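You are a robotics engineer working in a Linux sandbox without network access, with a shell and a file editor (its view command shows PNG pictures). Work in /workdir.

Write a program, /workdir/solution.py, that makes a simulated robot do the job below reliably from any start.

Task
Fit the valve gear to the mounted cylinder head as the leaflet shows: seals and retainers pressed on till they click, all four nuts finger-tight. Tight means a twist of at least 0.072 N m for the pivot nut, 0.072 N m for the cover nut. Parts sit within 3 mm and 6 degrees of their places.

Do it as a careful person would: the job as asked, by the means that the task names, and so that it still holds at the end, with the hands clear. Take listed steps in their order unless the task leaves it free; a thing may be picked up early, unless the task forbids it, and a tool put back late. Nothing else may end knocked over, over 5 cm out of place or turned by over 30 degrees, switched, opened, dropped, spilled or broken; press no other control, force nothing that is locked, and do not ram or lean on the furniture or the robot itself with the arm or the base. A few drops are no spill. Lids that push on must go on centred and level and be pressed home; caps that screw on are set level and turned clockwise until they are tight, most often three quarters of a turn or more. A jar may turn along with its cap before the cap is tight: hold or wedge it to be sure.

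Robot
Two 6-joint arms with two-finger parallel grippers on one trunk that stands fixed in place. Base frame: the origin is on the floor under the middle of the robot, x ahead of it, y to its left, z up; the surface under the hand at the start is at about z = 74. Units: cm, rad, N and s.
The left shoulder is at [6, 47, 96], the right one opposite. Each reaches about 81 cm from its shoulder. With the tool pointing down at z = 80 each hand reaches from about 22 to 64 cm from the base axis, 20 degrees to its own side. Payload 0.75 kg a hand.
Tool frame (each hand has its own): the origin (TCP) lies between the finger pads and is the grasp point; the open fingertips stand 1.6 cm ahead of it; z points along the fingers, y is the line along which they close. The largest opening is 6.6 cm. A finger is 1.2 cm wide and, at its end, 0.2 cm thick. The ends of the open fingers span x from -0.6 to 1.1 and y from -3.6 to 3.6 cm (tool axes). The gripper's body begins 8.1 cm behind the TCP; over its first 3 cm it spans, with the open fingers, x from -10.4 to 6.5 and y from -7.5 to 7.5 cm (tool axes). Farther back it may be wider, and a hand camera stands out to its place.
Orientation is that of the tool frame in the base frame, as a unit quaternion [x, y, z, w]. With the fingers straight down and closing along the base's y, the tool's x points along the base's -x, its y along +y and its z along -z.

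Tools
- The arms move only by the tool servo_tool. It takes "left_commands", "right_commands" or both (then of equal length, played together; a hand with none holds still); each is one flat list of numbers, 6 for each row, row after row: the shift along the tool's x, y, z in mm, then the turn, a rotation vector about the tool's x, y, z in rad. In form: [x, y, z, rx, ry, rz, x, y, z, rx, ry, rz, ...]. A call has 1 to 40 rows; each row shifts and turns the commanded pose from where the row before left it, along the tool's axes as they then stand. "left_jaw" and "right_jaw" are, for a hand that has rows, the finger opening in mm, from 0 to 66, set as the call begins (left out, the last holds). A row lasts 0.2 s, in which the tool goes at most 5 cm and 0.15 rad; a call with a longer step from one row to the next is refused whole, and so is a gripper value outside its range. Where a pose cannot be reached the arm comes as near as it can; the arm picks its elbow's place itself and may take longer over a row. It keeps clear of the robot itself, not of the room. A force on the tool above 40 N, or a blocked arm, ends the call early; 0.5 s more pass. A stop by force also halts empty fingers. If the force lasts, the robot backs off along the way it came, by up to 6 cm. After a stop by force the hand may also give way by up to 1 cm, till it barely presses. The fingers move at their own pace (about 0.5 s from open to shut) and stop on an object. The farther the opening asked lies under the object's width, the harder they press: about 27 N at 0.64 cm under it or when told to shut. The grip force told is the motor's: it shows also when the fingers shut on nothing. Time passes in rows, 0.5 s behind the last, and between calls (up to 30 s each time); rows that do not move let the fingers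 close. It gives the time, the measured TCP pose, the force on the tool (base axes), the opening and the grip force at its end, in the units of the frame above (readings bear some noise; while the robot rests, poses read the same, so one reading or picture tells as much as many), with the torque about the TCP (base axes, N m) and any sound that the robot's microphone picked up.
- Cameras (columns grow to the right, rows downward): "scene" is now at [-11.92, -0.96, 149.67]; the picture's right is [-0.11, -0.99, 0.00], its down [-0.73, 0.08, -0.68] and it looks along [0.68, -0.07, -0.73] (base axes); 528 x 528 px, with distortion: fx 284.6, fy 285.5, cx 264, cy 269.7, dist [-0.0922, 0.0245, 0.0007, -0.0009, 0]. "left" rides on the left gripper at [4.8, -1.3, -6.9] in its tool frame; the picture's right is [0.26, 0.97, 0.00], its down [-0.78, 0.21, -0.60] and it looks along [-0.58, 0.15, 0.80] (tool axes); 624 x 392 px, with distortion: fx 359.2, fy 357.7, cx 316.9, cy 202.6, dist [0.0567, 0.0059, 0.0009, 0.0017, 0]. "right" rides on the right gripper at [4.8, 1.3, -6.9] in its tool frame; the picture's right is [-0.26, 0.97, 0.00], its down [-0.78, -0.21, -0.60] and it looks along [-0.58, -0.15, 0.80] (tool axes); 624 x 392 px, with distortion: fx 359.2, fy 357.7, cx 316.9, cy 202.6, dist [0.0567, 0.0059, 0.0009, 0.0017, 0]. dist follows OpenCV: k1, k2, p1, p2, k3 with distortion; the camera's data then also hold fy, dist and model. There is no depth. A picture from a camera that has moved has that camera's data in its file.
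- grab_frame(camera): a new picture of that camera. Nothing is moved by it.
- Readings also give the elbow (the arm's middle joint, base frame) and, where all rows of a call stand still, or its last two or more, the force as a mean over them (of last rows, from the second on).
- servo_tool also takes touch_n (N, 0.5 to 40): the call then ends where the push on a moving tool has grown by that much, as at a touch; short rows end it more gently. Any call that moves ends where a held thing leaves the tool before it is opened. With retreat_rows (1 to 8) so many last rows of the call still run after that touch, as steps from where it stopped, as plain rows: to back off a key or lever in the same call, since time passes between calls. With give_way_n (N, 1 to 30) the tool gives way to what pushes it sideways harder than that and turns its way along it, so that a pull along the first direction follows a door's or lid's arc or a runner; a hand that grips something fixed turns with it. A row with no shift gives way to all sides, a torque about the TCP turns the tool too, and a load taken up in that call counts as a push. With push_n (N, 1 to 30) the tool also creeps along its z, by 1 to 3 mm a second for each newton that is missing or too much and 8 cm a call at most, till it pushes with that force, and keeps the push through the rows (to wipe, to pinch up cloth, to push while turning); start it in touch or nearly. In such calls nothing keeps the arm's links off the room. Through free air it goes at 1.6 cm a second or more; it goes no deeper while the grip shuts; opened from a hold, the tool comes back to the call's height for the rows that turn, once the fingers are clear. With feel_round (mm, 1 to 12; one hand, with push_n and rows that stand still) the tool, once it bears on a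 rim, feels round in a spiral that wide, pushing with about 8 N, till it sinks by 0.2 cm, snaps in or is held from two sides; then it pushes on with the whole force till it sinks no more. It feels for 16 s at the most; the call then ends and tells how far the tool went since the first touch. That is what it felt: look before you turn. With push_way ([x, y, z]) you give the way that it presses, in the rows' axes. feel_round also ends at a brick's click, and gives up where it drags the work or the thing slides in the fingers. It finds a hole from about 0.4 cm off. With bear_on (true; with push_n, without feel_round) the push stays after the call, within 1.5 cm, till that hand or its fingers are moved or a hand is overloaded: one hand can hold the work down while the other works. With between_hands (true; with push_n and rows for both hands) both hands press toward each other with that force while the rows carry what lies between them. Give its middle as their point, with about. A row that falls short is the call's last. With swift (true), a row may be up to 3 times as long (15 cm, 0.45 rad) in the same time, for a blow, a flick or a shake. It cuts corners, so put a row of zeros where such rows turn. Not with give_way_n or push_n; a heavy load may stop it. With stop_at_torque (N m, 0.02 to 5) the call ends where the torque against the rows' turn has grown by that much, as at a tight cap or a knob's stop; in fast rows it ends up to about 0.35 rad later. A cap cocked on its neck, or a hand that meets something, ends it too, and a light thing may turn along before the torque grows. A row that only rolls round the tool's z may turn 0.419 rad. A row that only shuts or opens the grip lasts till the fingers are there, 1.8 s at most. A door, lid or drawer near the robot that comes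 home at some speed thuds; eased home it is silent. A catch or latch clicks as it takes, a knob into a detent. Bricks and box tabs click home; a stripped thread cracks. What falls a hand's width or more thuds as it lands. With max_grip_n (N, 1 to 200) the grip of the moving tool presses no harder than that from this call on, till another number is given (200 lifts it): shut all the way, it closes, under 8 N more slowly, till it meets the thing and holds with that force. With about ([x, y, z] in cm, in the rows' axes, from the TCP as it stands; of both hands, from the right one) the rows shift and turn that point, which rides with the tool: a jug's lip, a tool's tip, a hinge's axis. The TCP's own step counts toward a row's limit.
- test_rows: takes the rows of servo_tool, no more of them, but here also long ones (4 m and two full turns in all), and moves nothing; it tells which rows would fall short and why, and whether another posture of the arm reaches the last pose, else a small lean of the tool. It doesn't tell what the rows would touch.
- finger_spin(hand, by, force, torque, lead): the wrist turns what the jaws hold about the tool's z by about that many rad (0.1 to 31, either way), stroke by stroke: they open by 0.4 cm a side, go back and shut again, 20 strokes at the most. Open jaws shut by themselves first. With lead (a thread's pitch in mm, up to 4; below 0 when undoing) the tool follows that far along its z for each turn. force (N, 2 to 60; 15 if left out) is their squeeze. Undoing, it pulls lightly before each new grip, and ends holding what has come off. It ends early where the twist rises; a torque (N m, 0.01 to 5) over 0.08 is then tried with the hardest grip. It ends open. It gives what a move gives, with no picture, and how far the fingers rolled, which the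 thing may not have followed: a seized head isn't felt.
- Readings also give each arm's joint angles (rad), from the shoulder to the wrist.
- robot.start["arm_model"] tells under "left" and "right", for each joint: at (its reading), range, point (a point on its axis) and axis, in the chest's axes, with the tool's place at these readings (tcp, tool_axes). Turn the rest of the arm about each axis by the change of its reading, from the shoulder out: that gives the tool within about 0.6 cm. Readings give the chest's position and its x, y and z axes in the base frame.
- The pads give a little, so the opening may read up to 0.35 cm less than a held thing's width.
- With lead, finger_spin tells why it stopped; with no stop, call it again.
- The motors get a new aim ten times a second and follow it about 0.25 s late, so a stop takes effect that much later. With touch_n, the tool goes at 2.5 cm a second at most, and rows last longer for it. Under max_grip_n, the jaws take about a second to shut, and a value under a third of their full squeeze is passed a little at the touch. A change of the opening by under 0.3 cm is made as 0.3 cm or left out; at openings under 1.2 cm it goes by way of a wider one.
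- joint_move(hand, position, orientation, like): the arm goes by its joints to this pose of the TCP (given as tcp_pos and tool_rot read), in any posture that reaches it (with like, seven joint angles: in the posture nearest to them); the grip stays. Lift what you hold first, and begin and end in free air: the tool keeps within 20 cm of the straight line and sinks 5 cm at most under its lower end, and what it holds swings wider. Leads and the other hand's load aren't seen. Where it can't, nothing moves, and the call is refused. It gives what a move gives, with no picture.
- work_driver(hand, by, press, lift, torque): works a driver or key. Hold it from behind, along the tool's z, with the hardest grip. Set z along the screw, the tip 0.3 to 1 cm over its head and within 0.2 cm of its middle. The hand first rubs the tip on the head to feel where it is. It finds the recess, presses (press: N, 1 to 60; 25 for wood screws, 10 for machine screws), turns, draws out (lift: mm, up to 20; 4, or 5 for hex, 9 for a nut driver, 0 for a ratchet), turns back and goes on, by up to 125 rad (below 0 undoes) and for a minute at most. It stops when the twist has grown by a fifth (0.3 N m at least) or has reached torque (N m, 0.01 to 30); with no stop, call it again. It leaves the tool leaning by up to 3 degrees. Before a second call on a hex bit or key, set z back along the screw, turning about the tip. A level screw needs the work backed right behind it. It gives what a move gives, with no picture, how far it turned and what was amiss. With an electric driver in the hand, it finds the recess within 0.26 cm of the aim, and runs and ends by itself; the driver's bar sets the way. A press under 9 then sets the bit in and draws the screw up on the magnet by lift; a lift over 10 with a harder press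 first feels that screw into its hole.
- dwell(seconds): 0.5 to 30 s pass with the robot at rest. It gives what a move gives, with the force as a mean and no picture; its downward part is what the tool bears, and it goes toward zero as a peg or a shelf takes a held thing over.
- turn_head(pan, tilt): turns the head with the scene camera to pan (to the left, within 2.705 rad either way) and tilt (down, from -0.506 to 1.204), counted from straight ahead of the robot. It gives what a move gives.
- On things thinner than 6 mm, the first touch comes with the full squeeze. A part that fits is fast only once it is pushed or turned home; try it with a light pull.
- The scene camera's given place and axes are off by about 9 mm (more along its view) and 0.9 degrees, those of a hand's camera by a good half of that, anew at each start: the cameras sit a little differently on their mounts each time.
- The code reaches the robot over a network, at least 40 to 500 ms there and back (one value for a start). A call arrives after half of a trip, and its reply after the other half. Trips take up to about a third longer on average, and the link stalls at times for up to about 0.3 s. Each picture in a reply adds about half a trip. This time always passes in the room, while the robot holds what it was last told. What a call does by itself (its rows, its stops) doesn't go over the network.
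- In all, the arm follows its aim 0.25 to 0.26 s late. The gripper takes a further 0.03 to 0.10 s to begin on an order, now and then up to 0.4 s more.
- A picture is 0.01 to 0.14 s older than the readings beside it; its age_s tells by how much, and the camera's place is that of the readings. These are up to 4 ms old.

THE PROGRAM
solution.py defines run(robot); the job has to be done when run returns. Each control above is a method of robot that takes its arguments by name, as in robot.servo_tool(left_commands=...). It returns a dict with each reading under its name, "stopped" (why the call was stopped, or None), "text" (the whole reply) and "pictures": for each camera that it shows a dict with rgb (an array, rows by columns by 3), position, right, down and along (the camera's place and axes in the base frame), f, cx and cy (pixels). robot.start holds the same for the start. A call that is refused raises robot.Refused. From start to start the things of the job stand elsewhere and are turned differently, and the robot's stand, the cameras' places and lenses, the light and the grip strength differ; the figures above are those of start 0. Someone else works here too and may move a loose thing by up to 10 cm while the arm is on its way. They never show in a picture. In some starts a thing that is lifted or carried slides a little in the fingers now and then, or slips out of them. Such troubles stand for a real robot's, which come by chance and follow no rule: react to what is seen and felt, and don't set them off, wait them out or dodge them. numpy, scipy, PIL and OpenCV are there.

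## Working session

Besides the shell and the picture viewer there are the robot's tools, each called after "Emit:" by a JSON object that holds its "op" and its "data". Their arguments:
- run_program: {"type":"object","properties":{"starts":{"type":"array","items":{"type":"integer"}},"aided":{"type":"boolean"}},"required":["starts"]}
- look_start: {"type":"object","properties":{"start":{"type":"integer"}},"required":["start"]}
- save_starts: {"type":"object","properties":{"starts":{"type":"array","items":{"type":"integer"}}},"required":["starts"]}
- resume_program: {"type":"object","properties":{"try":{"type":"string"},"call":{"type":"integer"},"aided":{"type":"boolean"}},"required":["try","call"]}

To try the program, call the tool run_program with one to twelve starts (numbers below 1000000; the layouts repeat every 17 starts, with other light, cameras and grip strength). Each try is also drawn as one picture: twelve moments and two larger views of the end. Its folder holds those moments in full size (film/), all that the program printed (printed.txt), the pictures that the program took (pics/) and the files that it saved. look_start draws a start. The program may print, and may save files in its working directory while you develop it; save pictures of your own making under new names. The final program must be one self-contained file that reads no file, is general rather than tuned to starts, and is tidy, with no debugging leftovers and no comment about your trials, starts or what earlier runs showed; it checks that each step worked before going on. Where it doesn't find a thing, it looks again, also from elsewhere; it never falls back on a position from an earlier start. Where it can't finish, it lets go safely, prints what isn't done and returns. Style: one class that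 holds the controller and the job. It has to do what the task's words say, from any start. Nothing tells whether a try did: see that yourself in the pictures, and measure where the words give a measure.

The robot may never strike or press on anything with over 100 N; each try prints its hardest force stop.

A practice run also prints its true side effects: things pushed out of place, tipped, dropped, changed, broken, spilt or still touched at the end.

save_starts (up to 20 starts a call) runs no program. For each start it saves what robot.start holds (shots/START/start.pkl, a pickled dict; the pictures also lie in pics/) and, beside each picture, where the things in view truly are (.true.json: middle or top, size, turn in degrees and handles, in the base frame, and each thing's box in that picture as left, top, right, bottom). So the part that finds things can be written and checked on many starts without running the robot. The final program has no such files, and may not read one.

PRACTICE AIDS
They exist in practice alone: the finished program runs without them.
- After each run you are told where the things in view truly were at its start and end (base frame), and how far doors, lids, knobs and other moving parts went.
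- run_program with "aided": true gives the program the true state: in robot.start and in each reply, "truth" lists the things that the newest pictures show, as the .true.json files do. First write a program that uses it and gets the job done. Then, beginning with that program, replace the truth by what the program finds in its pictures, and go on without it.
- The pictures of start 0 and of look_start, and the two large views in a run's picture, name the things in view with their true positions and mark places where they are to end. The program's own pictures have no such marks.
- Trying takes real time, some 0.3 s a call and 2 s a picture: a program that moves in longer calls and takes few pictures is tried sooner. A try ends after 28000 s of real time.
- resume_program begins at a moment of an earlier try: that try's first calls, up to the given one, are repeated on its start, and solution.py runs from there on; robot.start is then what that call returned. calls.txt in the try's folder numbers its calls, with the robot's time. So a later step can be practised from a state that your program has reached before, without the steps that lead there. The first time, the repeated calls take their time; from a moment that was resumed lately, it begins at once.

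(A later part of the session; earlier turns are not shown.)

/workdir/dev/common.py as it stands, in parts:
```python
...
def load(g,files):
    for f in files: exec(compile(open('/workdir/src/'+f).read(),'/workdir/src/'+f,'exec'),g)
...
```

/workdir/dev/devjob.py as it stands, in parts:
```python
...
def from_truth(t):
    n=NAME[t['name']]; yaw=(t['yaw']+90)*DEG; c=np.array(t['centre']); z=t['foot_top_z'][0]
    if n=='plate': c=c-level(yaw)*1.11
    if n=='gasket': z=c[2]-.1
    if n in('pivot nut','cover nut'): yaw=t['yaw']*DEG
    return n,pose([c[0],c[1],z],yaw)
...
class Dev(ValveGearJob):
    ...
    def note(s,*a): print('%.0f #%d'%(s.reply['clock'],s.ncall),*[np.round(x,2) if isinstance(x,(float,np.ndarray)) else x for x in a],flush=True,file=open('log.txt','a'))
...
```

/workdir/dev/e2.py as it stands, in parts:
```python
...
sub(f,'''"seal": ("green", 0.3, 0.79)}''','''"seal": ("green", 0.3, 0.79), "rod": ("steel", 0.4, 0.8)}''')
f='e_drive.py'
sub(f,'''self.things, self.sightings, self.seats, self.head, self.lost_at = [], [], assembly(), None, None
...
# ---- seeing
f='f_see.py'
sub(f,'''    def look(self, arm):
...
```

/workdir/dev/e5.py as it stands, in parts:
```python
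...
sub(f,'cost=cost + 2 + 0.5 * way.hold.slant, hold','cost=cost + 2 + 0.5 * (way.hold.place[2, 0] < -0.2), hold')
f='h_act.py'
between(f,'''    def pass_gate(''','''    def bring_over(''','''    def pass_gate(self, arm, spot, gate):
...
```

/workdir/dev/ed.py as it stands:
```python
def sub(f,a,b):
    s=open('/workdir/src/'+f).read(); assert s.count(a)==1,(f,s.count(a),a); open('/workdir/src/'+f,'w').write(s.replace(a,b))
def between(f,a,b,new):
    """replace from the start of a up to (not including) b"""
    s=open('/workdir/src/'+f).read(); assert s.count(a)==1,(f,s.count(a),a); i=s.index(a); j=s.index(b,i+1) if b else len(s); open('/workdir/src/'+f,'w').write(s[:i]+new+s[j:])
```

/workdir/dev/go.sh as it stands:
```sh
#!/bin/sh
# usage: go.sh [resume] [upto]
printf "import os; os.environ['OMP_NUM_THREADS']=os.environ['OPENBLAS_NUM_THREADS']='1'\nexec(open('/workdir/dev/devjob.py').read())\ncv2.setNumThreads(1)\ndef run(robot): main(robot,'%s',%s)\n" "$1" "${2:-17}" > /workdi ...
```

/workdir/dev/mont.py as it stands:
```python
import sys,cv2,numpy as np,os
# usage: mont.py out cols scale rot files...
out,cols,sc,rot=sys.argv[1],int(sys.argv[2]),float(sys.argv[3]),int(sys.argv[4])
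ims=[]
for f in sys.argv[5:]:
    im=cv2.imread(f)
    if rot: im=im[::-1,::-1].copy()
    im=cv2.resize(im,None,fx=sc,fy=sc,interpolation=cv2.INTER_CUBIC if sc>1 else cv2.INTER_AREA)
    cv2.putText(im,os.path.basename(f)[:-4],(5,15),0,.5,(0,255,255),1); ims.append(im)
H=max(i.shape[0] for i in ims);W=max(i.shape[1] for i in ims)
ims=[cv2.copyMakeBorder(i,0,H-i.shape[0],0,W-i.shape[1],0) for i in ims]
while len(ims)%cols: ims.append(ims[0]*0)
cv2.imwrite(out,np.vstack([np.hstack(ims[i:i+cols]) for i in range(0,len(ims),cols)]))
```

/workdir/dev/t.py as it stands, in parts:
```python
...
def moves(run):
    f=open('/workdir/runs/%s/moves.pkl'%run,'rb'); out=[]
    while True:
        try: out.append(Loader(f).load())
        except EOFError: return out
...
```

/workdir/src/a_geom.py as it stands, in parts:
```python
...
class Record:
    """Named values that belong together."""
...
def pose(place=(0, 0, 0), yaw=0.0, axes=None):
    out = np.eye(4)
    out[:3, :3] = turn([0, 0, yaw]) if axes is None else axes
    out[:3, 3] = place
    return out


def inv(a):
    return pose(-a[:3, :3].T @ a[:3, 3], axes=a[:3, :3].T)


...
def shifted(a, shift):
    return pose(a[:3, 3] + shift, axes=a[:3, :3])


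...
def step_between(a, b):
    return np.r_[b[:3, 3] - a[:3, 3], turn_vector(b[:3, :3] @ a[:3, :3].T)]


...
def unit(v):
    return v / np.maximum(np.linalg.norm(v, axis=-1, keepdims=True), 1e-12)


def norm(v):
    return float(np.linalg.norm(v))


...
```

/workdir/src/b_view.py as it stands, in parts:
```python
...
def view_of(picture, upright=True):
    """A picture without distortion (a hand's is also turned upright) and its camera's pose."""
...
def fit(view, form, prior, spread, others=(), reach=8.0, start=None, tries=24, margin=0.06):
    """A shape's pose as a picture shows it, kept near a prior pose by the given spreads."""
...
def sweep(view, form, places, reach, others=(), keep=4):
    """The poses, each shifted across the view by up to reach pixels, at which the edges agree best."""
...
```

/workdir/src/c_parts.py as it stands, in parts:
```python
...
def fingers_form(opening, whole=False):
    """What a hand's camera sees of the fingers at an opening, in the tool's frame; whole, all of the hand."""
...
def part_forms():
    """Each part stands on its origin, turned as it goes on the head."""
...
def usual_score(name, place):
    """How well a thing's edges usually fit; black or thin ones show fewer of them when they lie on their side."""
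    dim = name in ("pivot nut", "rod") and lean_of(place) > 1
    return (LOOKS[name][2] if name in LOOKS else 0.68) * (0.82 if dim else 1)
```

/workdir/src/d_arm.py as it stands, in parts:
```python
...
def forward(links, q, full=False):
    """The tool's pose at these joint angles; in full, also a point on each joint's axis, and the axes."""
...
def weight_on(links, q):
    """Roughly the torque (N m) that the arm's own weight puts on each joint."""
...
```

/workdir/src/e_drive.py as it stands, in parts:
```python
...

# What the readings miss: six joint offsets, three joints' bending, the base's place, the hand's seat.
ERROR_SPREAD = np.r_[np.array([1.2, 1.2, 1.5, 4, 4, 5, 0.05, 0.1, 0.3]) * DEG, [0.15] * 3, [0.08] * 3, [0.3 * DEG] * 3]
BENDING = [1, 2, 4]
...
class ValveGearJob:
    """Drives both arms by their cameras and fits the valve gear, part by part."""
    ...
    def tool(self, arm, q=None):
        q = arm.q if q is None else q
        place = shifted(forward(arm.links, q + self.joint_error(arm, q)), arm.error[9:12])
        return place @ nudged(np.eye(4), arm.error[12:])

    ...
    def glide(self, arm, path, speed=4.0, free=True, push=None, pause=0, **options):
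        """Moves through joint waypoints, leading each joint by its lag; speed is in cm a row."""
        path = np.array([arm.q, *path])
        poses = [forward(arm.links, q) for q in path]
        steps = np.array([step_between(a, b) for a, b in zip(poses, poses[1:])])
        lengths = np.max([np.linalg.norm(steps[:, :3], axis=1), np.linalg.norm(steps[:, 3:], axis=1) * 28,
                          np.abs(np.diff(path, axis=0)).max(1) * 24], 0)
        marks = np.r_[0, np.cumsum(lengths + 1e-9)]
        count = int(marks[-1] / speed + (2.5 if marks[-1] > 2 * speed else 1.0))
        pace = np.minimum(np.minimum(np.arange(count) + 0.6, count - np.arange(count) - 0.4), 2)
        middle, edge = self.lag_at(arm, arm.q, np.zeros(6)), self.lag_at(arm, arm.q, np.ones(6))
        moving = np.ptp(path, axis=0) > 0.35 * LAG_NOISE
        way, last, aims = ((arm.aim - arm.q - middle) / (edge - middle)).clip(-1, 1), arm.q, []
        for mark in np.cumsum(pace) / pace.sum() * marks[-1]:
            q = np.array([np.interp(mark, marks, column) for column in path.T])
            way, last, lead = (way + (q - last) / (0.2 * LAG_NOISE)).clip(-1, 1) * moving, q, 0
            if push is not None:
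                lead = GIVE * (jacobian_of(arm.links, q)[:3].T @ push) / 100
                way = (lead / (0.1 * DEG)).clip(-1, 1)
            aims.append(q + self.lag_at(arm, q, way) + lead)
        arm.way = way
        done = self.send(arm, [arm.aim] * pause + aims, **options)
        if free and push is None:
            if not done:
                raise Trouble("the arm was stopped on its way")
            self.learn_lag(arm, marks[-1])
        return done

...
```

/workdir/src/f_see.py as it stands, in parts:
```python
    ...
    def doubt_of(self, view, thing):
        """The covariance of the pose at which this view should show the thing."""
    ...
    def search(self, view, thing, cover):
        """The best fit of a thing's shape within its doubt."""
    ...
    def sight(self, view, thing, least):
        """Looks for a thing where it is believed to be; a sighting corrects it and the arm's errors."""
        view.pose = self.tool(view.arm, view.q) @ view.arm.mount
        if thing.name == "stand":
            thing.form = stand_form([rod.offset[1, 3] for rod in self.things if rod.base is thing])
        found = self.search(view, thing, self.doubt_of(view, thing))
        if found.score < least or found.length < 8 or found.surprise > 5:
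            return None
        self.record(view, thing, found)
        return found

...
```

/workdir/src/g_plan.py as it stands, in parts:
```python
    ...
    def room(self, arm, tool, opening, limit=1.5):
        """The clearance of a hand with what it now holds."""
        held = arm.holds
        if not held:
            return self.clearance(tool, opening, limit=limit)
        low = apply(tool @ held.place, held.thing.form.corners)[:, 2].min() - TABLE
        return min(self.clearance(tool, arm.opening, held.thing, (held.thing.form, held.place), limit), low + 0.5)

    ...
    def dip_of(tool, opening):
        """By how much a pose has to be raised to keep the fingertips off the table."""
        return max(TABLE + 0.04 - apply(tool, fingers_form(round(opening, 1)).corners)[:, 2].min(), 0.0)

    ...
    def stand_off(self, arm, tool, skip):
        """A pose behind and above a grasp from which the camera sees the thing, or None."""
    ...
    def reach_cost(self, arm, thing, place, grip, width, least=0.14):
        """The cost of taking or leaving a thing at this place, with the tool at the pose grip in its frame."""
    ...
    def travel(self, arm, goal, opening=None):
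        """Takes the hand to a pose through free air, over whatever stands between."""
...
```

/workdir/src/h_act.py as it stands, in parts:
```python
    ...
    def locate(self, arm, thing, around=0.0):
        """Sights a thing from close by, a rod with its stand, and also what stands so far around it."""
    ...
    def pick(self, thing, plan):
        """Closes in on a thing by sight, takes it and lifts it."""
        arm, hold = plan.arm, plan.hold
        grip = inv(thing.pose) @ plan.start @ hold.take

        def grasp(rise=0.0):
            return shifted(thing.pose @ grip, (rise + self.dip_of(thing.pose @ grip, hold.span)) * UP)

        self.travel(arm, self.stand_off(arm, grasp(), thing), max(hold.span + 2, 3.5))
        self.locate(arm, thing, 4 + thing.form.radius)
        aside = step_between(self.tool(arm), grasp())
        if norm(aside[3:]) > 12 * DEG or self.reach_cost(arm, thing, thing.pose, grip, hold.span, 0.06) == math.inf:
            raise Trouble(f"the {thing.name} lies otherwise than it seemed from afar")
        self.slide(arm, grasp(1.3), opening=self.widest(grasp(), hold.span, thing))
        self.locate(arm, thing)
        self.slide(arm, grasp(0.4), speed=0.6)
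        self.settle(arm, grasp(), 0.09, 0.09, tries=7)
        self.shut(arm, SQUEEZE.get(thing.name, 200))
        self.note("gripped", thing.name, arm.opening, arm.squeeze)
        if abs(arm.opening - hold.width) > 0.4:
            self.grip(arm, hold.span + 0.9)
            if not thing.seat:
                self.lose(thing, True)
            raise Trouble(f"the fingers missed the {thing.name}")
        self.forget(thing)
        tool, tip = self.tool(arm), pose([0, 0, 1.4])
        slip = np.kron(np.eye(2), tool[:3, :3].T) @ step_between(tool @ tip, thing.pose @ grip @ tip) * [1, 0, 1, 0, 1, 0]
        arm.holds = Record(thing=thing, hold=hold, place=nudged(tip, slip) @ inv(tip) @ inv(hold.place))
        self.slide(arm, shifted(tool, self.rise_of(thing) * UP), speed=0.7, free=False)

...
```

View /tmp/m.png

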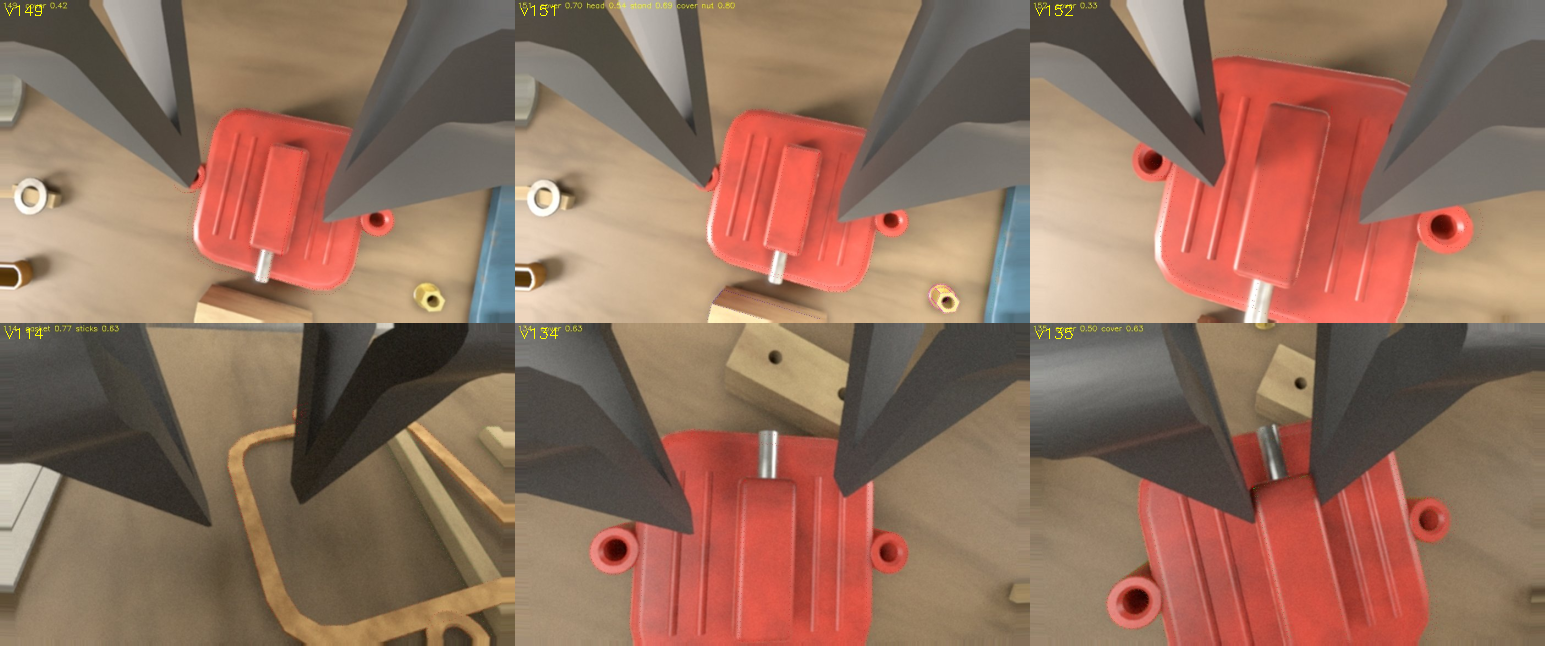

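```bash
cd /workdir; sed -n '742,745p;763,765p' runs/041_start39/calls.txt | cut -c1-260; cat dev/common.py | head -40; cat > /tmp/t1.py <<'E'
import sys; sys.path.insert(0,'/workdir/dev')
exec(open('/workdir/dev/devjob.py').read())
np.set_printoptions(precision=1,suppress=True,linewidth=200)
f=open('/workdir/runs/041_start39/moves.pkl','rb'); M=[]
while True:
    try: M.append(pickle.load(f))
    except EOFError: break
for m in M:
    if 1700<m['t0']<1712 or 1733<m['t0']<1741:
        L=Record(**m['links']); print(m['by'],m['arm'],round(m['t0'],1),round(m['t1'],1),m['ok'],forward(L,m['q0'])[:3,3],forward(L,m['q1'])[:3,3],np.degrees(m['q0']),np.degrees(m['q1']))
E
OMP_NUM_THREADS=1 python3 /tmp/t1.py
```

```text
742 1704.3 s servo_tool
743 1707.1 s servo_tool
744 1708.7 s dwell
745 1710.7 s servo_tool
763 1736.4 s servo_tool
764 1739.5 s servo_tool
765 1741.1 s dwell
import sys,glob,pickle,json
import numpy as np
np.set_printoptions(precision=2,suppress=True,linewidth=200)
def load(g,files):
    for f in files: exec(compile(open('/workdir/src/'+f).read(),'/workdir/src/'+f,'exec'),g)
def shots_of(run): return pickle.load(open(glob.glob(f'/workdir/runs/{run}*')[0]+'/log.pkl','rb'))
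def tile(ims,cols,out):
    import cv2
    H=max(i.shape[0] for i in ims);W=max(i.shape[1] for i in ims)
    ims=[cv2.copyMakeBorder(i,0,H-i.shape[0],0,W-i.shape[1],0) for i in ims]
    while len(ims)%cols: ims.append(ims[0]*0)
    cv2.imwrite(out,np.vstack([np.hstack(ims[i:i+cols]) for i in range(0,len(ims),cols)]))
def draw(view,pix,sc=2,box=None,label='',gamma=1):
    import cv2
    if box is None: box=(0,0,*view.size)
    x0,y0,x1,y1=[int(v) for v in box]; x0=max(x0,0);y0=max(y0,0)
    im=((view.rgb[y0:y1,x0:x1,::-1]/255)**gamma*255).astype(np.uint8); im=cv2.resize(im,None,fx=sc,fy=sc,interpolation=cv2.INTER_CUBIC)
    cols=[(0,0,255),(0,200,0),(255,0,0),(255,0,255),(0,200,255)]
    for k,P in enumerate(pix):
        for u,v in P:
            a,b=int(round((u-x0+.5)*sc-.5)),int(round((v-y0+.5)*sc-.5))
            if 0<=a<im.shape[1]-1 and 0<=b<im.shape[0]-1: im[b:b+(2 if sc>2.5 else 1),a:a+(2 if sc>2.5 else 1)]=cols[k%5]
    cv2.putText(im,label,(4,14),0,.45,(0,255,255),1)
    return im
pick right 1702.7 1704.3 True [42.  12.9 81.1] [42.  13.  82.8] [  62.1   66.    33.6  -14.8   49.3 -146.5] [  62.1   64.9   32.7  -14.2   51.1 -147.2]
recover right 1708.7 1710.7 True [41.6 12.  82.4] [41.6 12.1 84. ] [  62.2   64.6   33.1  -14.1   54.3 -146.9] [  62.1   63.9   31.2  -13.3   56.8 -148.2]
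travel right 1710.7 1713.9 True [41.6 12.1 84. ] [44.7  9.6 82.7] [  62.1   63.9   31.2  -13.3   56.8 -148.2] [  57.    58.    46.6   -6.8   42.3 -161.1]
pick right 1734.8 1736.4 True [46.4 11.  81.4] [46.3 11.  82.9] [  56.9   62.    43.2  -10.2   36.6 -158.5] [  56.9   61.    42.2   -9.8   38.9 -159. ]
```

```bash
cd /workdir; cat > /tmp/task.py <<'E'
def task_block(J):
    base=ValveGearJob.send
    def send(s,arm,aims,opening=None,**o):
        if arm.holds and len(aims)>12 and not getattr(s,'once',0):
            s.once=1
            for k,a in enumerate(aims[:9]):
                T=forward(arm.links,a); s.note('  row',k,T[:3,3],np.degrees(a).round(),'room',s.room(arm,s.tool(arm,a),2.2,5.0))
            for k,a in enumerate(aims[:9]):
                ok=base(s,arm,[a],opening,**o); r=s.reply
                s.note('  did',k,ok,np.array(r[arm.name+'_tcp_pos']),'F',arm.force,'q',np.degrees(np.array(r[arm.name+'_joint angles'])).round(),'elbow',r[arm.name+'_elbow'])
                if not ok: s.robot.grab_frame(camera='scene'); break
            raise SystemError('end')
        return base(s,arm,aims,opening,**o)
    Dev.send=send
E
dev/go.sh 041_start39/ck_t03.pkl 15; sed -i "s/^def run/exec(open('\/tmp\/task.py').read()); TASK=task_block\ndef run/" solution.py; cp /tmp/task.py dev/task.py; sed -i 's/\/tmp\/task.py/\/workdir\/dev\/task.py/' solution.py; cat solution.py
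```

```text
import os; os.environ['OMP_NUM_THREADS']=os.environ['OPENBLAS_NUM_THREADS']='1'
exec(open('/workdir/dev/devjob.py').read())
cv2.setNumThreads(1)
exec(open('/workdir/dev/task.py').read()); TASK=task_block
def run(robot): main(robot,'041_start39/ck_t03.pkl',15)
```

Emit:
{"op": "resume_program", "data": {"try": "041_start39", "call": 764, "aided": true}}

```text
start 39: the program ran to its end; ended at 1772 s after 24 calls; force stops 3, the hardest at 40 N; side effects: vg cover is still touched; picture: runs/042_start39/film.png
truly, at the start (base frame, cm): valve spring middle [36.0, -7.3, 75.5], turned -175.0 degrees; push rod middle [35.5, 16.0, 79.8], turned -90.0 degrees; rocker arm middle [30.0, -2.5, 74.5], turned -83.0 degrees; valve spring middle [33.2, -17.7, 75.5], turned -102.0 degrees; push rod middle [35.5, 12.0, 79.8], turned -90.0 degrees; rocker arm middle [38.0, -39.2, 74.5], turned 59.0 degrees; guide plate middle [34.8, -25.9, 74.8], turned 20.0 degrees; cork gasket middle [54.2, -30.1, 74.6], turned -79.0 degrees; rocker cover middle [51.0, 21.9, 77.5], turned 98.0 degrees; stem seal middle [55.9, -17.9, 74.4], turned 151.0 degrees; stem seal middle [42.0, 3.8, 74.4], turned 114.0 degrees; spring retainer middle [42.5, -17.4, 74.4], turned 98.0 degrees; spring retainer middle [40.8, 10.6, 74.4], turned 61.0 degrees; pivot nut middle [37.6, -0.5, 74.6], turned -116.0 degrees; pivot nut middle [47.7, 1.5, 74.6], turned -92.0 degrees; cover nut middle [30.4, -8.6, 74.5], turned -5.0 degrees
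truly, at the end (base frame, cm): cork gasket middle [45.2, -7.9, 83.5], turned 90.0 degrees; rocker cover middle [46.2, 11.9, 79.7], turned 134.0 degrees; cover nut middle [30.4, -8.6, 74.5], turned -5.0 degrees; cover nut middle [30.8, 7.8, 74.5], turned 26.0 degrees; thrust washer middle [40.5, 35.0, 74.9], turned -90.0 degrees; bronze bush middle [33.5, 35.0, 74.6], turned -90.0 degrees; steel plate middle [32.5, 45.0, 74.9], turned -90.0 degrees; clutch hub middle [48.5, 43.8, 76.1], turned -90.0 degrees; steel plate middle [32.5, 58.5, 74.9], turned -90.0 degrees; valve gear leaflet middle [75.2, -13.0, 87.3], turned -87.0 degrees; clutch basket middle [48.5, 58.5, 75.7], turned -90.0 degrees
```

```bash
cd /workdir; grep -v '^\S* \S*   v[0-9]\|rolled' runs/042_start39/log.txt | cut -c1-200 | tail -32; ls runs/042_start39/pics | tail -3
```

```text
1751 #774 CHECKPOINT S call 774
1751 #774 CHECKPOINT 14 call 774
1751 #774 PLAN cover [46.99 12.08] right t40 B c4.8 at[0. 0.] h45>-135 STAGE [ 34.73 -31.84]
1766 #783 gripped cover 2.15 32.9
1768 #784   row 0 [46.52 12.01 88.89] [  57.   56.   43.  -10.   38. -159.] room 4.17
1768 #784   row 1 [46.53 11.91 92.04] [  57.   53.   43.  -10.   39. -159.] room 5.0
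1768 #784   row 2 [46.44 11.61 95.96] [  57.   50.   43.  -10.   41. -159.] room 5.0
1768 #784   row 3 [46.21 11.13 99.84] [  57.   46.   43.  -10.   43. -159.] room 5.0
1768 #784   row 4 [ 45.87  10.45 103.67] [  57.   43.   43.  -10.   44. -159.] room 5.0
1768 #784   row 5 [ 45.4    9.59 107.44] [  57.   39.   43.  -10.   46. -159.] room 5.0
1768 #784   row 6 [ 44.98   8.35 110.09] [  57.   36.   44.   -9.   48. -158.] room 5.0
1768 #784   row 7 [ 45.4    6.63 109.37] [  56.   34.   46.   -9.   51. -152.] room 5.0
1768 #784   row 8 [ 45.72   4.86 108.67] [  55.   33.   48.   -9.   53. -145.] room 5.0
1770 #785   did 0 True [45.93 11.19 83.33] F [-1.4 -0.7 -6. ] q [  57.   60.    0.   44.   -9.   38. -160.] elbow [21.7, -22.7, 105.89]
1771 #786   did 1 True [46.01 11.03 84.53] F [13.9 20.9 -8.1] q [  57.   59.    0.   44.  -10.   39. -159.] elbow [21.6, -22.91, 106.5]
1771 #787   !! servo_tool ['stopped in row 1 (right hand): the force on the tool passed its limit at 40 N (the readings are from after the stop); the commanded pose is now the measured one']
1772 #787   did 2 False [45.63 10.37 83.47] F [ 0.5 -0.3 -2.2] q [  57.   59.    0.   45.  -10.   40. -159.] elbow [21.6, -22.91, 106.5]
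1772 #788 FAILED Traceback (most recent call last):
  File "<string>", line 112, in main
  File "<string>", line 62, in install
  File "job", line 1730, in install
  File "job", line 1675, in fetch
  File "job", line 1637, in carry
  File "job", line 1005, in set_down
  File "job", line 885, in travel
  File "job", line 916, in swing
  File "<string>", line 64, in glide
  File "job", line 202, in glide
  File "<string>", line 12, in send
SystemError: end

1772 #788 cpu 8.25
840_right.png
850_scene.json
850_scene.png
```

```bash
cd /workdir; ls runs/042_start39/film | tr '\n' ' '; python3 dev/mont.py /tmp/m.png 2 1.2 0 runs/042_start39/pics/850_scene.png $(ls runs/042_start39/film/*.png | tail -1)
```

```text
00_1410s.png 01_1410s.png 02_1485s.png 03_1485s.png 04_1596s.png 05_1596s.png 06_1687s.png 07_1687s.png 08_1772s.png 09_1772s.png 10_1772s.png 11_1772s.png 
```

View /tmp/m.png

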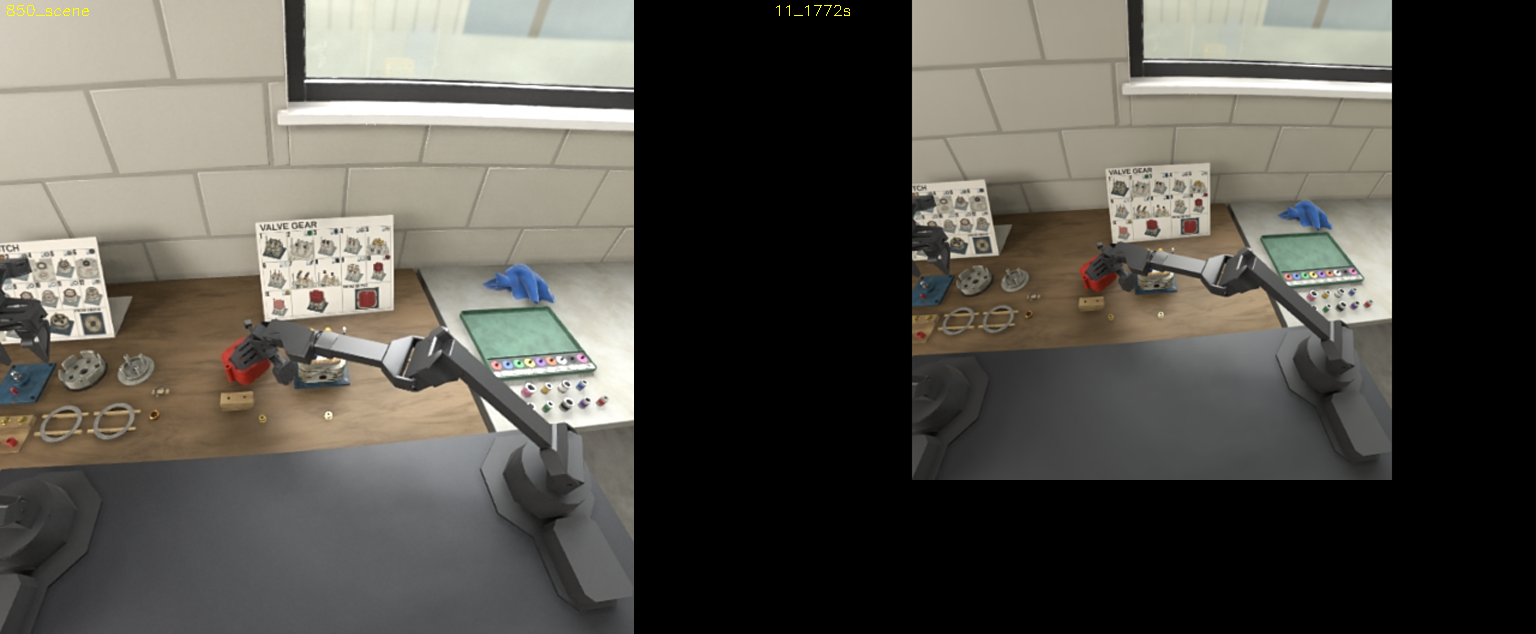

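```bash
cd /workdir; cat > /tmp/t1.py <<'E'
import sys; sys.path.insert(0,'/workdir/dev')
exec(open('/workdir/dev/devjob.py').read())
rows=[]
for p in sorted(glob.glob('/workdir/runs/0[2-4]*/moves.pkl')):
    f=open(p,'rb')
    while True:
        try: m=pickle.load(f)
        except EOFError: break
        if 'links' not in m or not m['ok'] or m['way'][1]>-0.95: continue
        L=Record(**m['links']); T=forward(L,m['q1']); r=norm((T[:3,3]-L.shoulder)[:2])
        rows.append((m['holds']=='cover',-weight_on(L,m['q1'])[1],r,np.degrees(m['aim'][1]-m['q1'][1]),p.split('/')[-2],m['arm']))
for cover in (0,1):
    print('cover',cover)
    for lo in np.arange(3,13,0.5):
        s=[r for r in rows if r[0]==cover and lo<=abs(r[1])<lo+.5]
        if s:
            w=min(s,key=lambda r:r[3]); print(lo,len(s),'reach %.0f'%np.mean([r[2] for r in s]),np.percentile([r[3] for r in s],[0,5,50,95]).round(2),w[4],w[5])
E
OMP_NUM_THREADS=1 python3 /tmp/t1.py
```

```text
cover 0
3.0 12 reach 29 [-2.08 -1.88 -1.49 -1.23] 028_start39 right
3.5 18 reach 31 [-2.25 -1.86 -1.41  2.13] 033_start11 left
4.0 16 reach 34 [-2.31 -2.07 -1.55 -1.32] 033_start11 left
4.5 24 reach 34 [-2.23 -2.   -1.67 -1.52] 032_start3 left
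5.0 37 reach 38 [-2.59 -2.33 -1.86 -1.56] 033_start11 left
5.5 44 reach 38 [-2.59 -2.25 -1.96 -1.75] 033_start11 left
6.0 61 reach 40 [-2.89 -2.67 -2.08 -1.83] 033_start11 left
6.5 79 reach 43 [-3.   -2.55 -2.23 -1.93] 033_start11 left
7.0 93 reach 45 [-3.11 -2.74 -2.34 -2.09] 028_start39 right
7.5 175 reach 48 [-3.19 -2.74 -2.44 -1.85] 028_start39 right
8.0 162 reach 49 [-15.1   -2.91  -2.57  -2.35] 033_start19 left
8.5 180 reach 52 [-9.22 -3.04 -2.68 -1.9 ] 033_start19 left
9.0 202 reach 54 [-3.55 -3.2  -2.81 -1.97] 028_start37 left
9.5 438 reach 57 [-3.67 -3.21 -2.86 -2.12] 040_start44 left
10.0 1003 reach 61 [-4.74 -3.7  -3.04 -2.53] 028_start44 right
10.5 679 reach 66 [-4.56 -3.71 -3.16 -2.5 ] 028_start44 right
11.0 116 reach 70 [-4.13 -3.89 -3.37 -2.64] 028_start43 right
cover 1
5.0 1 reach 32 [-2.08 -2.08 -2.08 -2.08] 041_start39 right
8.5 2 reach 52 [-3.07 -3.07 -3.03 -2.99] 040_start44 right
9.0 7 reach 55 [-3.6  -3.47 -3.12 -2.81] 041_start39 right
9.5 200 reach 60 [-3.55 -3.31 -2.9  -2.27] 028_start51 right
10.0 18 reach 60 [-4.24 -3.91 -3.24 -2.71] 028_start51 left
10.5 22 reach 66 [-4.13 -3.89 -3.32 -3.06] 040_start44 left
11.0 7 reach 70 [-4.08 -4.01 -3.83 -3.29] 041_start39 right
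```

```bash
cd /workdir; cat > /tmp/t2.py <<'E'
import sys; sys.path.insert(0,'/workdir/dev')
exec(open('/workdir/dev/devjob.py').read())
F=part_forms()
for k in (149,151,152,155,158):
    d=pickle.load(open('/workdir/runs/039_start51/v%03d.pkl'%k,'rb')); v=view_of(d['picture']); v.pose=d['pose']; v.held=[(fingers_form(round(d['opening'],2)),inv(d['mount']))]
    P=[p for n,p in d['things'] if n=='cover'][0]; t=[from_truth(t)[1] for t in d['truth'] if t['name']=='rocker cover'][0]
    print(k,'believed',P[:3,3],'true',t[:3,3],'age',d['picture'].get('age_s'))
    for sp in ([.1,.1,.1,.005,.005,.01],[.3,.3,.3,.01,.01,.02],[.5,.5,.5,.03,.03,.04]):
        for reach,tries in((5,24),(8,24),(12,48)):
            f=fit(v,F['cover'],P,sp,reach=reach,tries=tries); s=step_between(P,f.pose); print('   ',sp[0],reach,'%.2f'%f.score,(s[:3]*10).round(1),np.degrees(s[3:]).round(1))
    ray=unit(P[:3,3]-v.pose[:3,3])
    for st in sweep(v,F['cover'],[shifted(P,ray*x) for x in(-.6,-.3,0,.3,.6)],20):
        f=fit(v,F['cover'],P,[.3,.3,.3,.01,.01,.02],start=st); s=step_between(P,f.pose); print('    sweep %.2f'%f.score,(s[:3]*10).round(1),np.degrees(s[3:]).round(1))
E
OMP_NUM_THREADS=1 python3 /tmp/t2.py
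```

```text
149 believed [44.68 18.99 74.  ] true [45.6 18.9 74. ] age 0.044
    0.1 5 0.35 [ 1.8 -1.3  1.7] [0.2 0.1 0.4]
    0.1 8 0.40 [ 2.5 -1.4  1.6] [0.1 0.3 0.8]
    0.1 12 0.69 [ 3.3 -3.  -2.7] [ 0.1  0.  -0.1]
    0.3 5 0.42 [ 2.2 -1.3  2.3] [0.2 0.5 1. ]
    0.3 8 0.47 [ 0.1 -2.9 -3.3] [ 0.  -0.3  0. ]
    0.3 12 0.70 [ 3.6 -3.1 -2.8] [-0.  -0.3 -0.1]
    0.5 5 0.43 [ 1.2 -1.1  2.7] [0.4 1.5 1. ]
    0.5 8 0.48 [ 1.1 -3.  -3.3] [-0.  -1.6 -0.1]
    0.5 12 0.70 [ 3.8 -3.2 -2.7] [-0.  -0.5 -0.1]
    sweep 0.70 [ 3.6 -3.1 -2.8] [-0.1 -0.3 -0.1]
    sweep 0.70 [ 3.5 -3.1 -2.8] [-0.1 -0.3 -0.1]
    sweep 0.70 [ 3.6 -3.1 -2.7] [-0.  -0.3 -0.1]
    sweep 0.71 [ 3.6 -3.1 -2.8] [-0.1 -0.3 -0.1]
151 believed [44.72 19.01 74.  ] true [45.6 18.9 74. ] age 0.027
    0.1 5 0.25 [ 0.2 -0.4 -2.4] [-0. -0.  0.]
    0.1 8 0.40 [ 2.6 -2.6  1.9] [0.1 0.3 0.9]
    0.1 12 0.39 [ 3.1 -2.  -0. ] [0.3 0.2 1. ]
    0.3 5 0.30 [-0.2 -1.9  0.5] [ 0.5 -0.2  0.6]
    0.3 8 0.42 [ 2.1 -2.7  2.7] [0.1 0.7 1.1]
    0.3 12 0.69 [ 3.8 -4.4 -2.6] [-0.1 -0.3 -0.1]
    0.5 5 0.32 [-0.1 -1.3  0.6] [ 1.1 -0.4  1. ]
    0.5 8 0.43 [ 1.5 -2.6  2.8] [0.2 1.4 1.1]
    0.5 12 0.70 [ 4.  -4.5 -2.5] [-0.1 -0.6 -0.1]
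    sweep 0.69 [ 3.8 -4.4 -2.6] [-0.1 -0.3 -0.1]
    sweep 0.69 [ 3.8 -4.4 -2.6] [-0.1 -0.3 -0.1]
    sweep 0.69 [ 3.8 -4.4 -2.6] [-0.1 -0.3 -0.1]
    sweep 0.70 [ 3.8 -4.4 -2.6] [-0.1 -0.3 -0.1]
152 believed [45.12 18.56 74.  ] true [45.6 18.9 74. ] age 0.027
    0.1 5 0.32 [-0.5  1.1 -0.7] [-0.2 -0.   0.4]
    0.1 8 0.32 [-0.5  1.1 -0.7] [-0.2 -0.   0.4]
    0.1 12 0.40 [-1.4  1.7  1.6] [ 0.2 -0.3  1.1]
    0.3 5 0.32 [-0.2  0.5 -2. ] [-0.9  0.1  0.7]
    0.3 8 0.42 [-1.5  2.2  1.2] [ 0.7 -0.   1.3]
    0.3 12 0.45 [-3.8  1.1 -1.4] [-0.3  0.8  0. ]
    0.5 5 0.34 [-0.5  0.  -2. ] [-1.3  0.7  0.6]
    0.5 8 0.39 [-2.6  1.5  1.3] [0.1 1.2 0.2]
    0.5 12 0.55 [-3.6  5.2 -2.6] [2.9 0.8 0.4]
    sweep 0.61 [-3.1  3.6 -1.4] [ 0.1 -0.4  0.2]
    sweep 0.46 [-4.1  4.   0. ] [-0.3  0.2  0.9]
    sweep 0.61 [-3.1  3.6 -1.4] [ 0.1 -0.4  0.2]
    sweep 0.44 [-1.9  3.1 -5.7] [1.  0.  0.5]
155 believed [45.08 18.63 74.  ] true [45.6 18.9 74. ] age 0.037
    0.1 5 0.40 [-0.7  0.8  1.3] [ 0.2 -0.2  1. ]
    0.1 8 0.41 [-0.7  0.8  1.4] [ 0.1 -0.3  1. ]
    0.1 12 0.44 [-2.5  0.2 -1.3] [-0.3 -0.2 -0.1]
    0.3 5 0.43 [-0.8  1.5  0.7] [0.8 0.1 1.4]
    0.3 8 0.43 [-0.8  1.5  0.8] [0.8 0.2 1.4]
    0.3 12 0.61 [-2.4  2.7 -1.5] [ 0.  -0.4  0.1]
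    0.5 5 0.43 [-0.9  1.8  0.6] [1.1 0.2 1.4]
    0.5 8 0.44 [-0.9  1.7  0.6] [1.1 0.2 1.4]
    0.5 12 0.61 [-2.3  2.7 -1.5] [ 0.  -0.4  0.1]
    sweep 0.60 [-2.4  2.7 -1.5] [ 0.  -0.4  0.1]
    sweep 0.45 [-3.4  3.3 -0.1] [-0.1  0.4  0.7]
    sweep 0.60 [-2.4  2.7 -1.5] [ 0.  -0.4  0.1]
    sweep 0.55 [-3.   3.3 -2.3] [0.3 1.1 0.8]
158 believed [45.13 18.68 74.  ] true [45.6 18.9 74. ] age 0.037
    0.1 5 0.33 [-1.   0.3  0.9] [ 0.1 -0.  -0.2]
    0.1 8 0.41 [-1.1  0.7  1.5] [ 0.4 -0.   1.2]
    0.1 12 0.61 [-2.7  2.3 -1. ] [-0.  -0.3  0.1]
    0.3 5 0.40 [-1.6  0.7  1.5] [0.7 0.4 0.4]
    0.3 8 0.43 [-1.2  1.2  1.2] [0.9 0.1 1.3]
    0.3 12 0.61 [-2.7  2.3 -1. ] [-0.  -0.3  0.1]
    0.5 5 0.39 [-2.5  1.3  0.7] [1.4 2.  0.4]
    0.5 8 0.44 [-1.3  1.4  1. ] [1.2 0.1 1.2]
    0.5 12 0.61 [-2.7  2.3 -1. ] [ 0.  -0.4  0.1]
    sweep 0.61 [-2.7  2.3 -1.1] [-0.  -0.3  0.1]
    sweep 0.61 [-2.7  2.3 -1. ] [-0.  -0.3  0.1]
    sweep 0.56 [-3.3  3.1 -2. ] [0.4 1.  0.8]
    sweep 0.45 [-1.5  1.4 -5.2] [ 0.7 -0.   0.1]
```

```bash
cd /workdir; python3 - <<'E'
import sys; sys.path.insert(0,'/workdir/dev')
from ed import *
sub('f_see.py','''        found = self.search(view, thing, self.doubt_of(view, thing))
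        if found.score < least''','''        cover = self.doubt_of(view, thing)
        found = self.search(view, thing, cover)
        if found.score < 0.85 * usual_score(thing.name, thing.pose) and found.length >= 8:
            wider = self.search(view, thing, cover + np.diag(np.repeat([0.1, 0], 3)))
            found = wider if wider.score > found.score + 0.1 else found
        if found.score < least''')
sub('e_drive.py','''        lengths = np.max([np.linalg.norm(steps[:, :3], axis=1), np.linalg.norm(steps[:, 3:], axis=1) * 28,
                          np.abs(np.diff(path, axis=0)).max(1) * 24], 0)
''','''        spare = SHOULDER - np.abs([weight_on(arm.links, q)[1] for q in path[1:]])
        spare -= 1.5 * bool(arm.holds and arm.holds.thing.name == "cover")
        lengths = np.max([np.linalg.norm(steps[:, :3], axis=1), np.linalg.norm(steps[:, 3:], axis=1) * 28,
                          np.abs(np.diff(path, axis=0)).max(1) * 24,
                          -np.diff(path[:, 1]) / DEG / np.maximum(spare, 0.25) * speed], 0)
''')
sub('e_drive.py','''
# What the readings miss''','''SHOULDER = 12.9  # a shoulder lifts by a degree a row for each N m that its load stays below this

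# What the readings miss''')
sub('h_act.py','''        self.travel(arm, self.stand_off(arm, grasp(), thing), max(hold.span + 2, 3.5))
        self.locate(arm, thing, 4 + thing.form.radius)
        aside = step_between(self.tool(arm), grasp())
        if norm(aside[3:]) > 12 * DEG or self.reach_cost(arm, thing, thing.pose, grip, hold.span, 0.06) == math.inf:
''','''        dip = self.dip_of(thing.pose @ grip, hold.span)
        self.travel(arm, self.stand_off(arm, grasp(), thing), max(hold.span + 2, 3.5))
        self.locate(arm, thing, 4 + thing.form.radius)
        askew = norm(step_between(self.tool(arm), grasp())[3:]) > 12 * DEG
        sagged = thing.name == "gasket" and self.dip_of(thing.pose @ grip, hold.span) > dip + 0.08
        if askew or sagged or self.reach_cost(arm, thing, thing.pose, grip, hold.span, 0.06) == math.inf:
''')
E
dev/go.sh 041_start39/ck_t03.pkl 15
```

```text
(no output)
```

Emit:
{"op": "resume_program", "data": {"try": "041_start39", "call": 764, "aided": true}}

```text
start 39: the program ran to its end; ended at 1850 s after 59 calls; force stops 1, the hardest at 40 N; side effects: none; picture: runs/043_start39/film.png
truly, at the start (base frame, cm): valve spring middle [36.0, -7.3, 75.5], turned -175.0 degrees; push rod middle [35.5, 16.0, 79.8], turned -90.0 degrees; rocker arm middle [30.0, -2.5, 74.5], turned -83.0 degrees; valve spring middle [33.2, -17.7, 75.5], turned -102.0 degrees; push rod middle [35.5, 12.0, 79.8], turned -90.0 degrees; rocker arm middle [38.0, -39.2, 74.5], turned 59.0 degrees; guide plate middle [34.8, -25.9, 74.8], turned 20.0 degrees; cork gasket middle [54.2, -30.1, 74.6], turned -79.0 degrees; rocker cover middle [51.0, 21.9, 77.5], turned 98.0 degrees; stem seal middle [55.9, -17.9, 74.4],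 turned 151.0 degrees; stem seal middle [42.0, 3.8, 74.4], turned 114.0 degrees; spring retainer middle [42.5, -17.4, 74.4], turned 98.0 degrees; spring retainer middle [40.8, 10.6, 74.4], turned 61.0 degrees; pivot nut middle [37.6, -0.5, 74.6], turned -116.0 degrees; pivot nut middle [47.7, 1.5, 74.6], turned -92.0 degrees; cover nut middle [30.4, -8.6, 74.5], turned -5.0 degrees
truly, at the end (base frame, cm): rocker cover middle [45.1, -8.0, 87.1], turned -90.0 degrees; cover nut middle [30.4, -8.6, 74.5], turned -5.0 degrees; cover nut middle [30.8, 7.8, 74.5], turned 26.0 degrees; steel plate middle [32.5, 45.0, 74.9], turned -90.0 degrees; bronze bush middle [33.5, 35.0, 74.6], turned -90.0 degrees; steel plate middle [32.5, 58.5, 74.9], turned -90.0 degrees; orange banded socket middle [26.3, -60.5, 75.5], turned -90.0 degrees; thrust washer middle [40.5, 35.0, 74.9], turned -90.0 degrees; pink banded socket middle [31.7, -63.3, 75.5], turned -90.0 degrees; green banded socket middle [26.3, -66.1, 75.5], turned -90.0 degrees; clutch hub middle [48.5, 43.8, 76.1], turned -90.0 degrees; yellow banded socket middle [31.7, -68.9, 75.5], turned -90.0 degrees; clutch basket middle [48.5, 58.5, 75.7], turned -90.0 degrees; black banded socket middle [26.3, -71.7, 75.5], turned -90.0 degrees
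```

```bash
cd /workdir; grep -v '^\S* \S*   v[0-9]\|rolled\|down mm' runs/043_start39/log.txt | cut -c1-200 | tail -22
```

```text
1740 #764 CHECKPOINT t01 call 764
1752 #774 CHECKPOINT 14 call 774
1752 #774 PLAN cover [46.99 12.08] right t40 B c4.8 at[0. 0.] h45>-135 STAGE [ 34.73 -31.84]
1769 #784 gripped cover 2.15 33.4
1793 #792 PLAN cover [ 34.73 -31.84] right t5 B c0.2 at[0. 0.] h45>0 
1807 #800 gripped cover 2.15 33.2
1825 #809     over 16.00 mm [-0.5 -0. ] z 16.15 deg [ 0.   0.  -0.2] F [3. 3. 0.] w 2.15
1827 #812     past mm [0.  0.5] z 15.4 deg [0.1 0.3 0. ] F [ 3.  3. -3.] w 2.15 TRUE [ 0.1  0.  15.4] yaw 0 tilt 1
1843 #821 INSPECT v149 cover score 0.64 sure 0.69 len 386 seat 0.69 other 0.40 [ 0.04 -0.01  9.45] yaw -0 tilt 0 True TRUE [0.1 0.  9.6] yaw 0 tilt 0
1843 #821 DONE cover TRUE [0.1 0.  9.6] yaw 0 tilt 0
1850 #823 FINISHED
1850 #823 cpu 16.04
```

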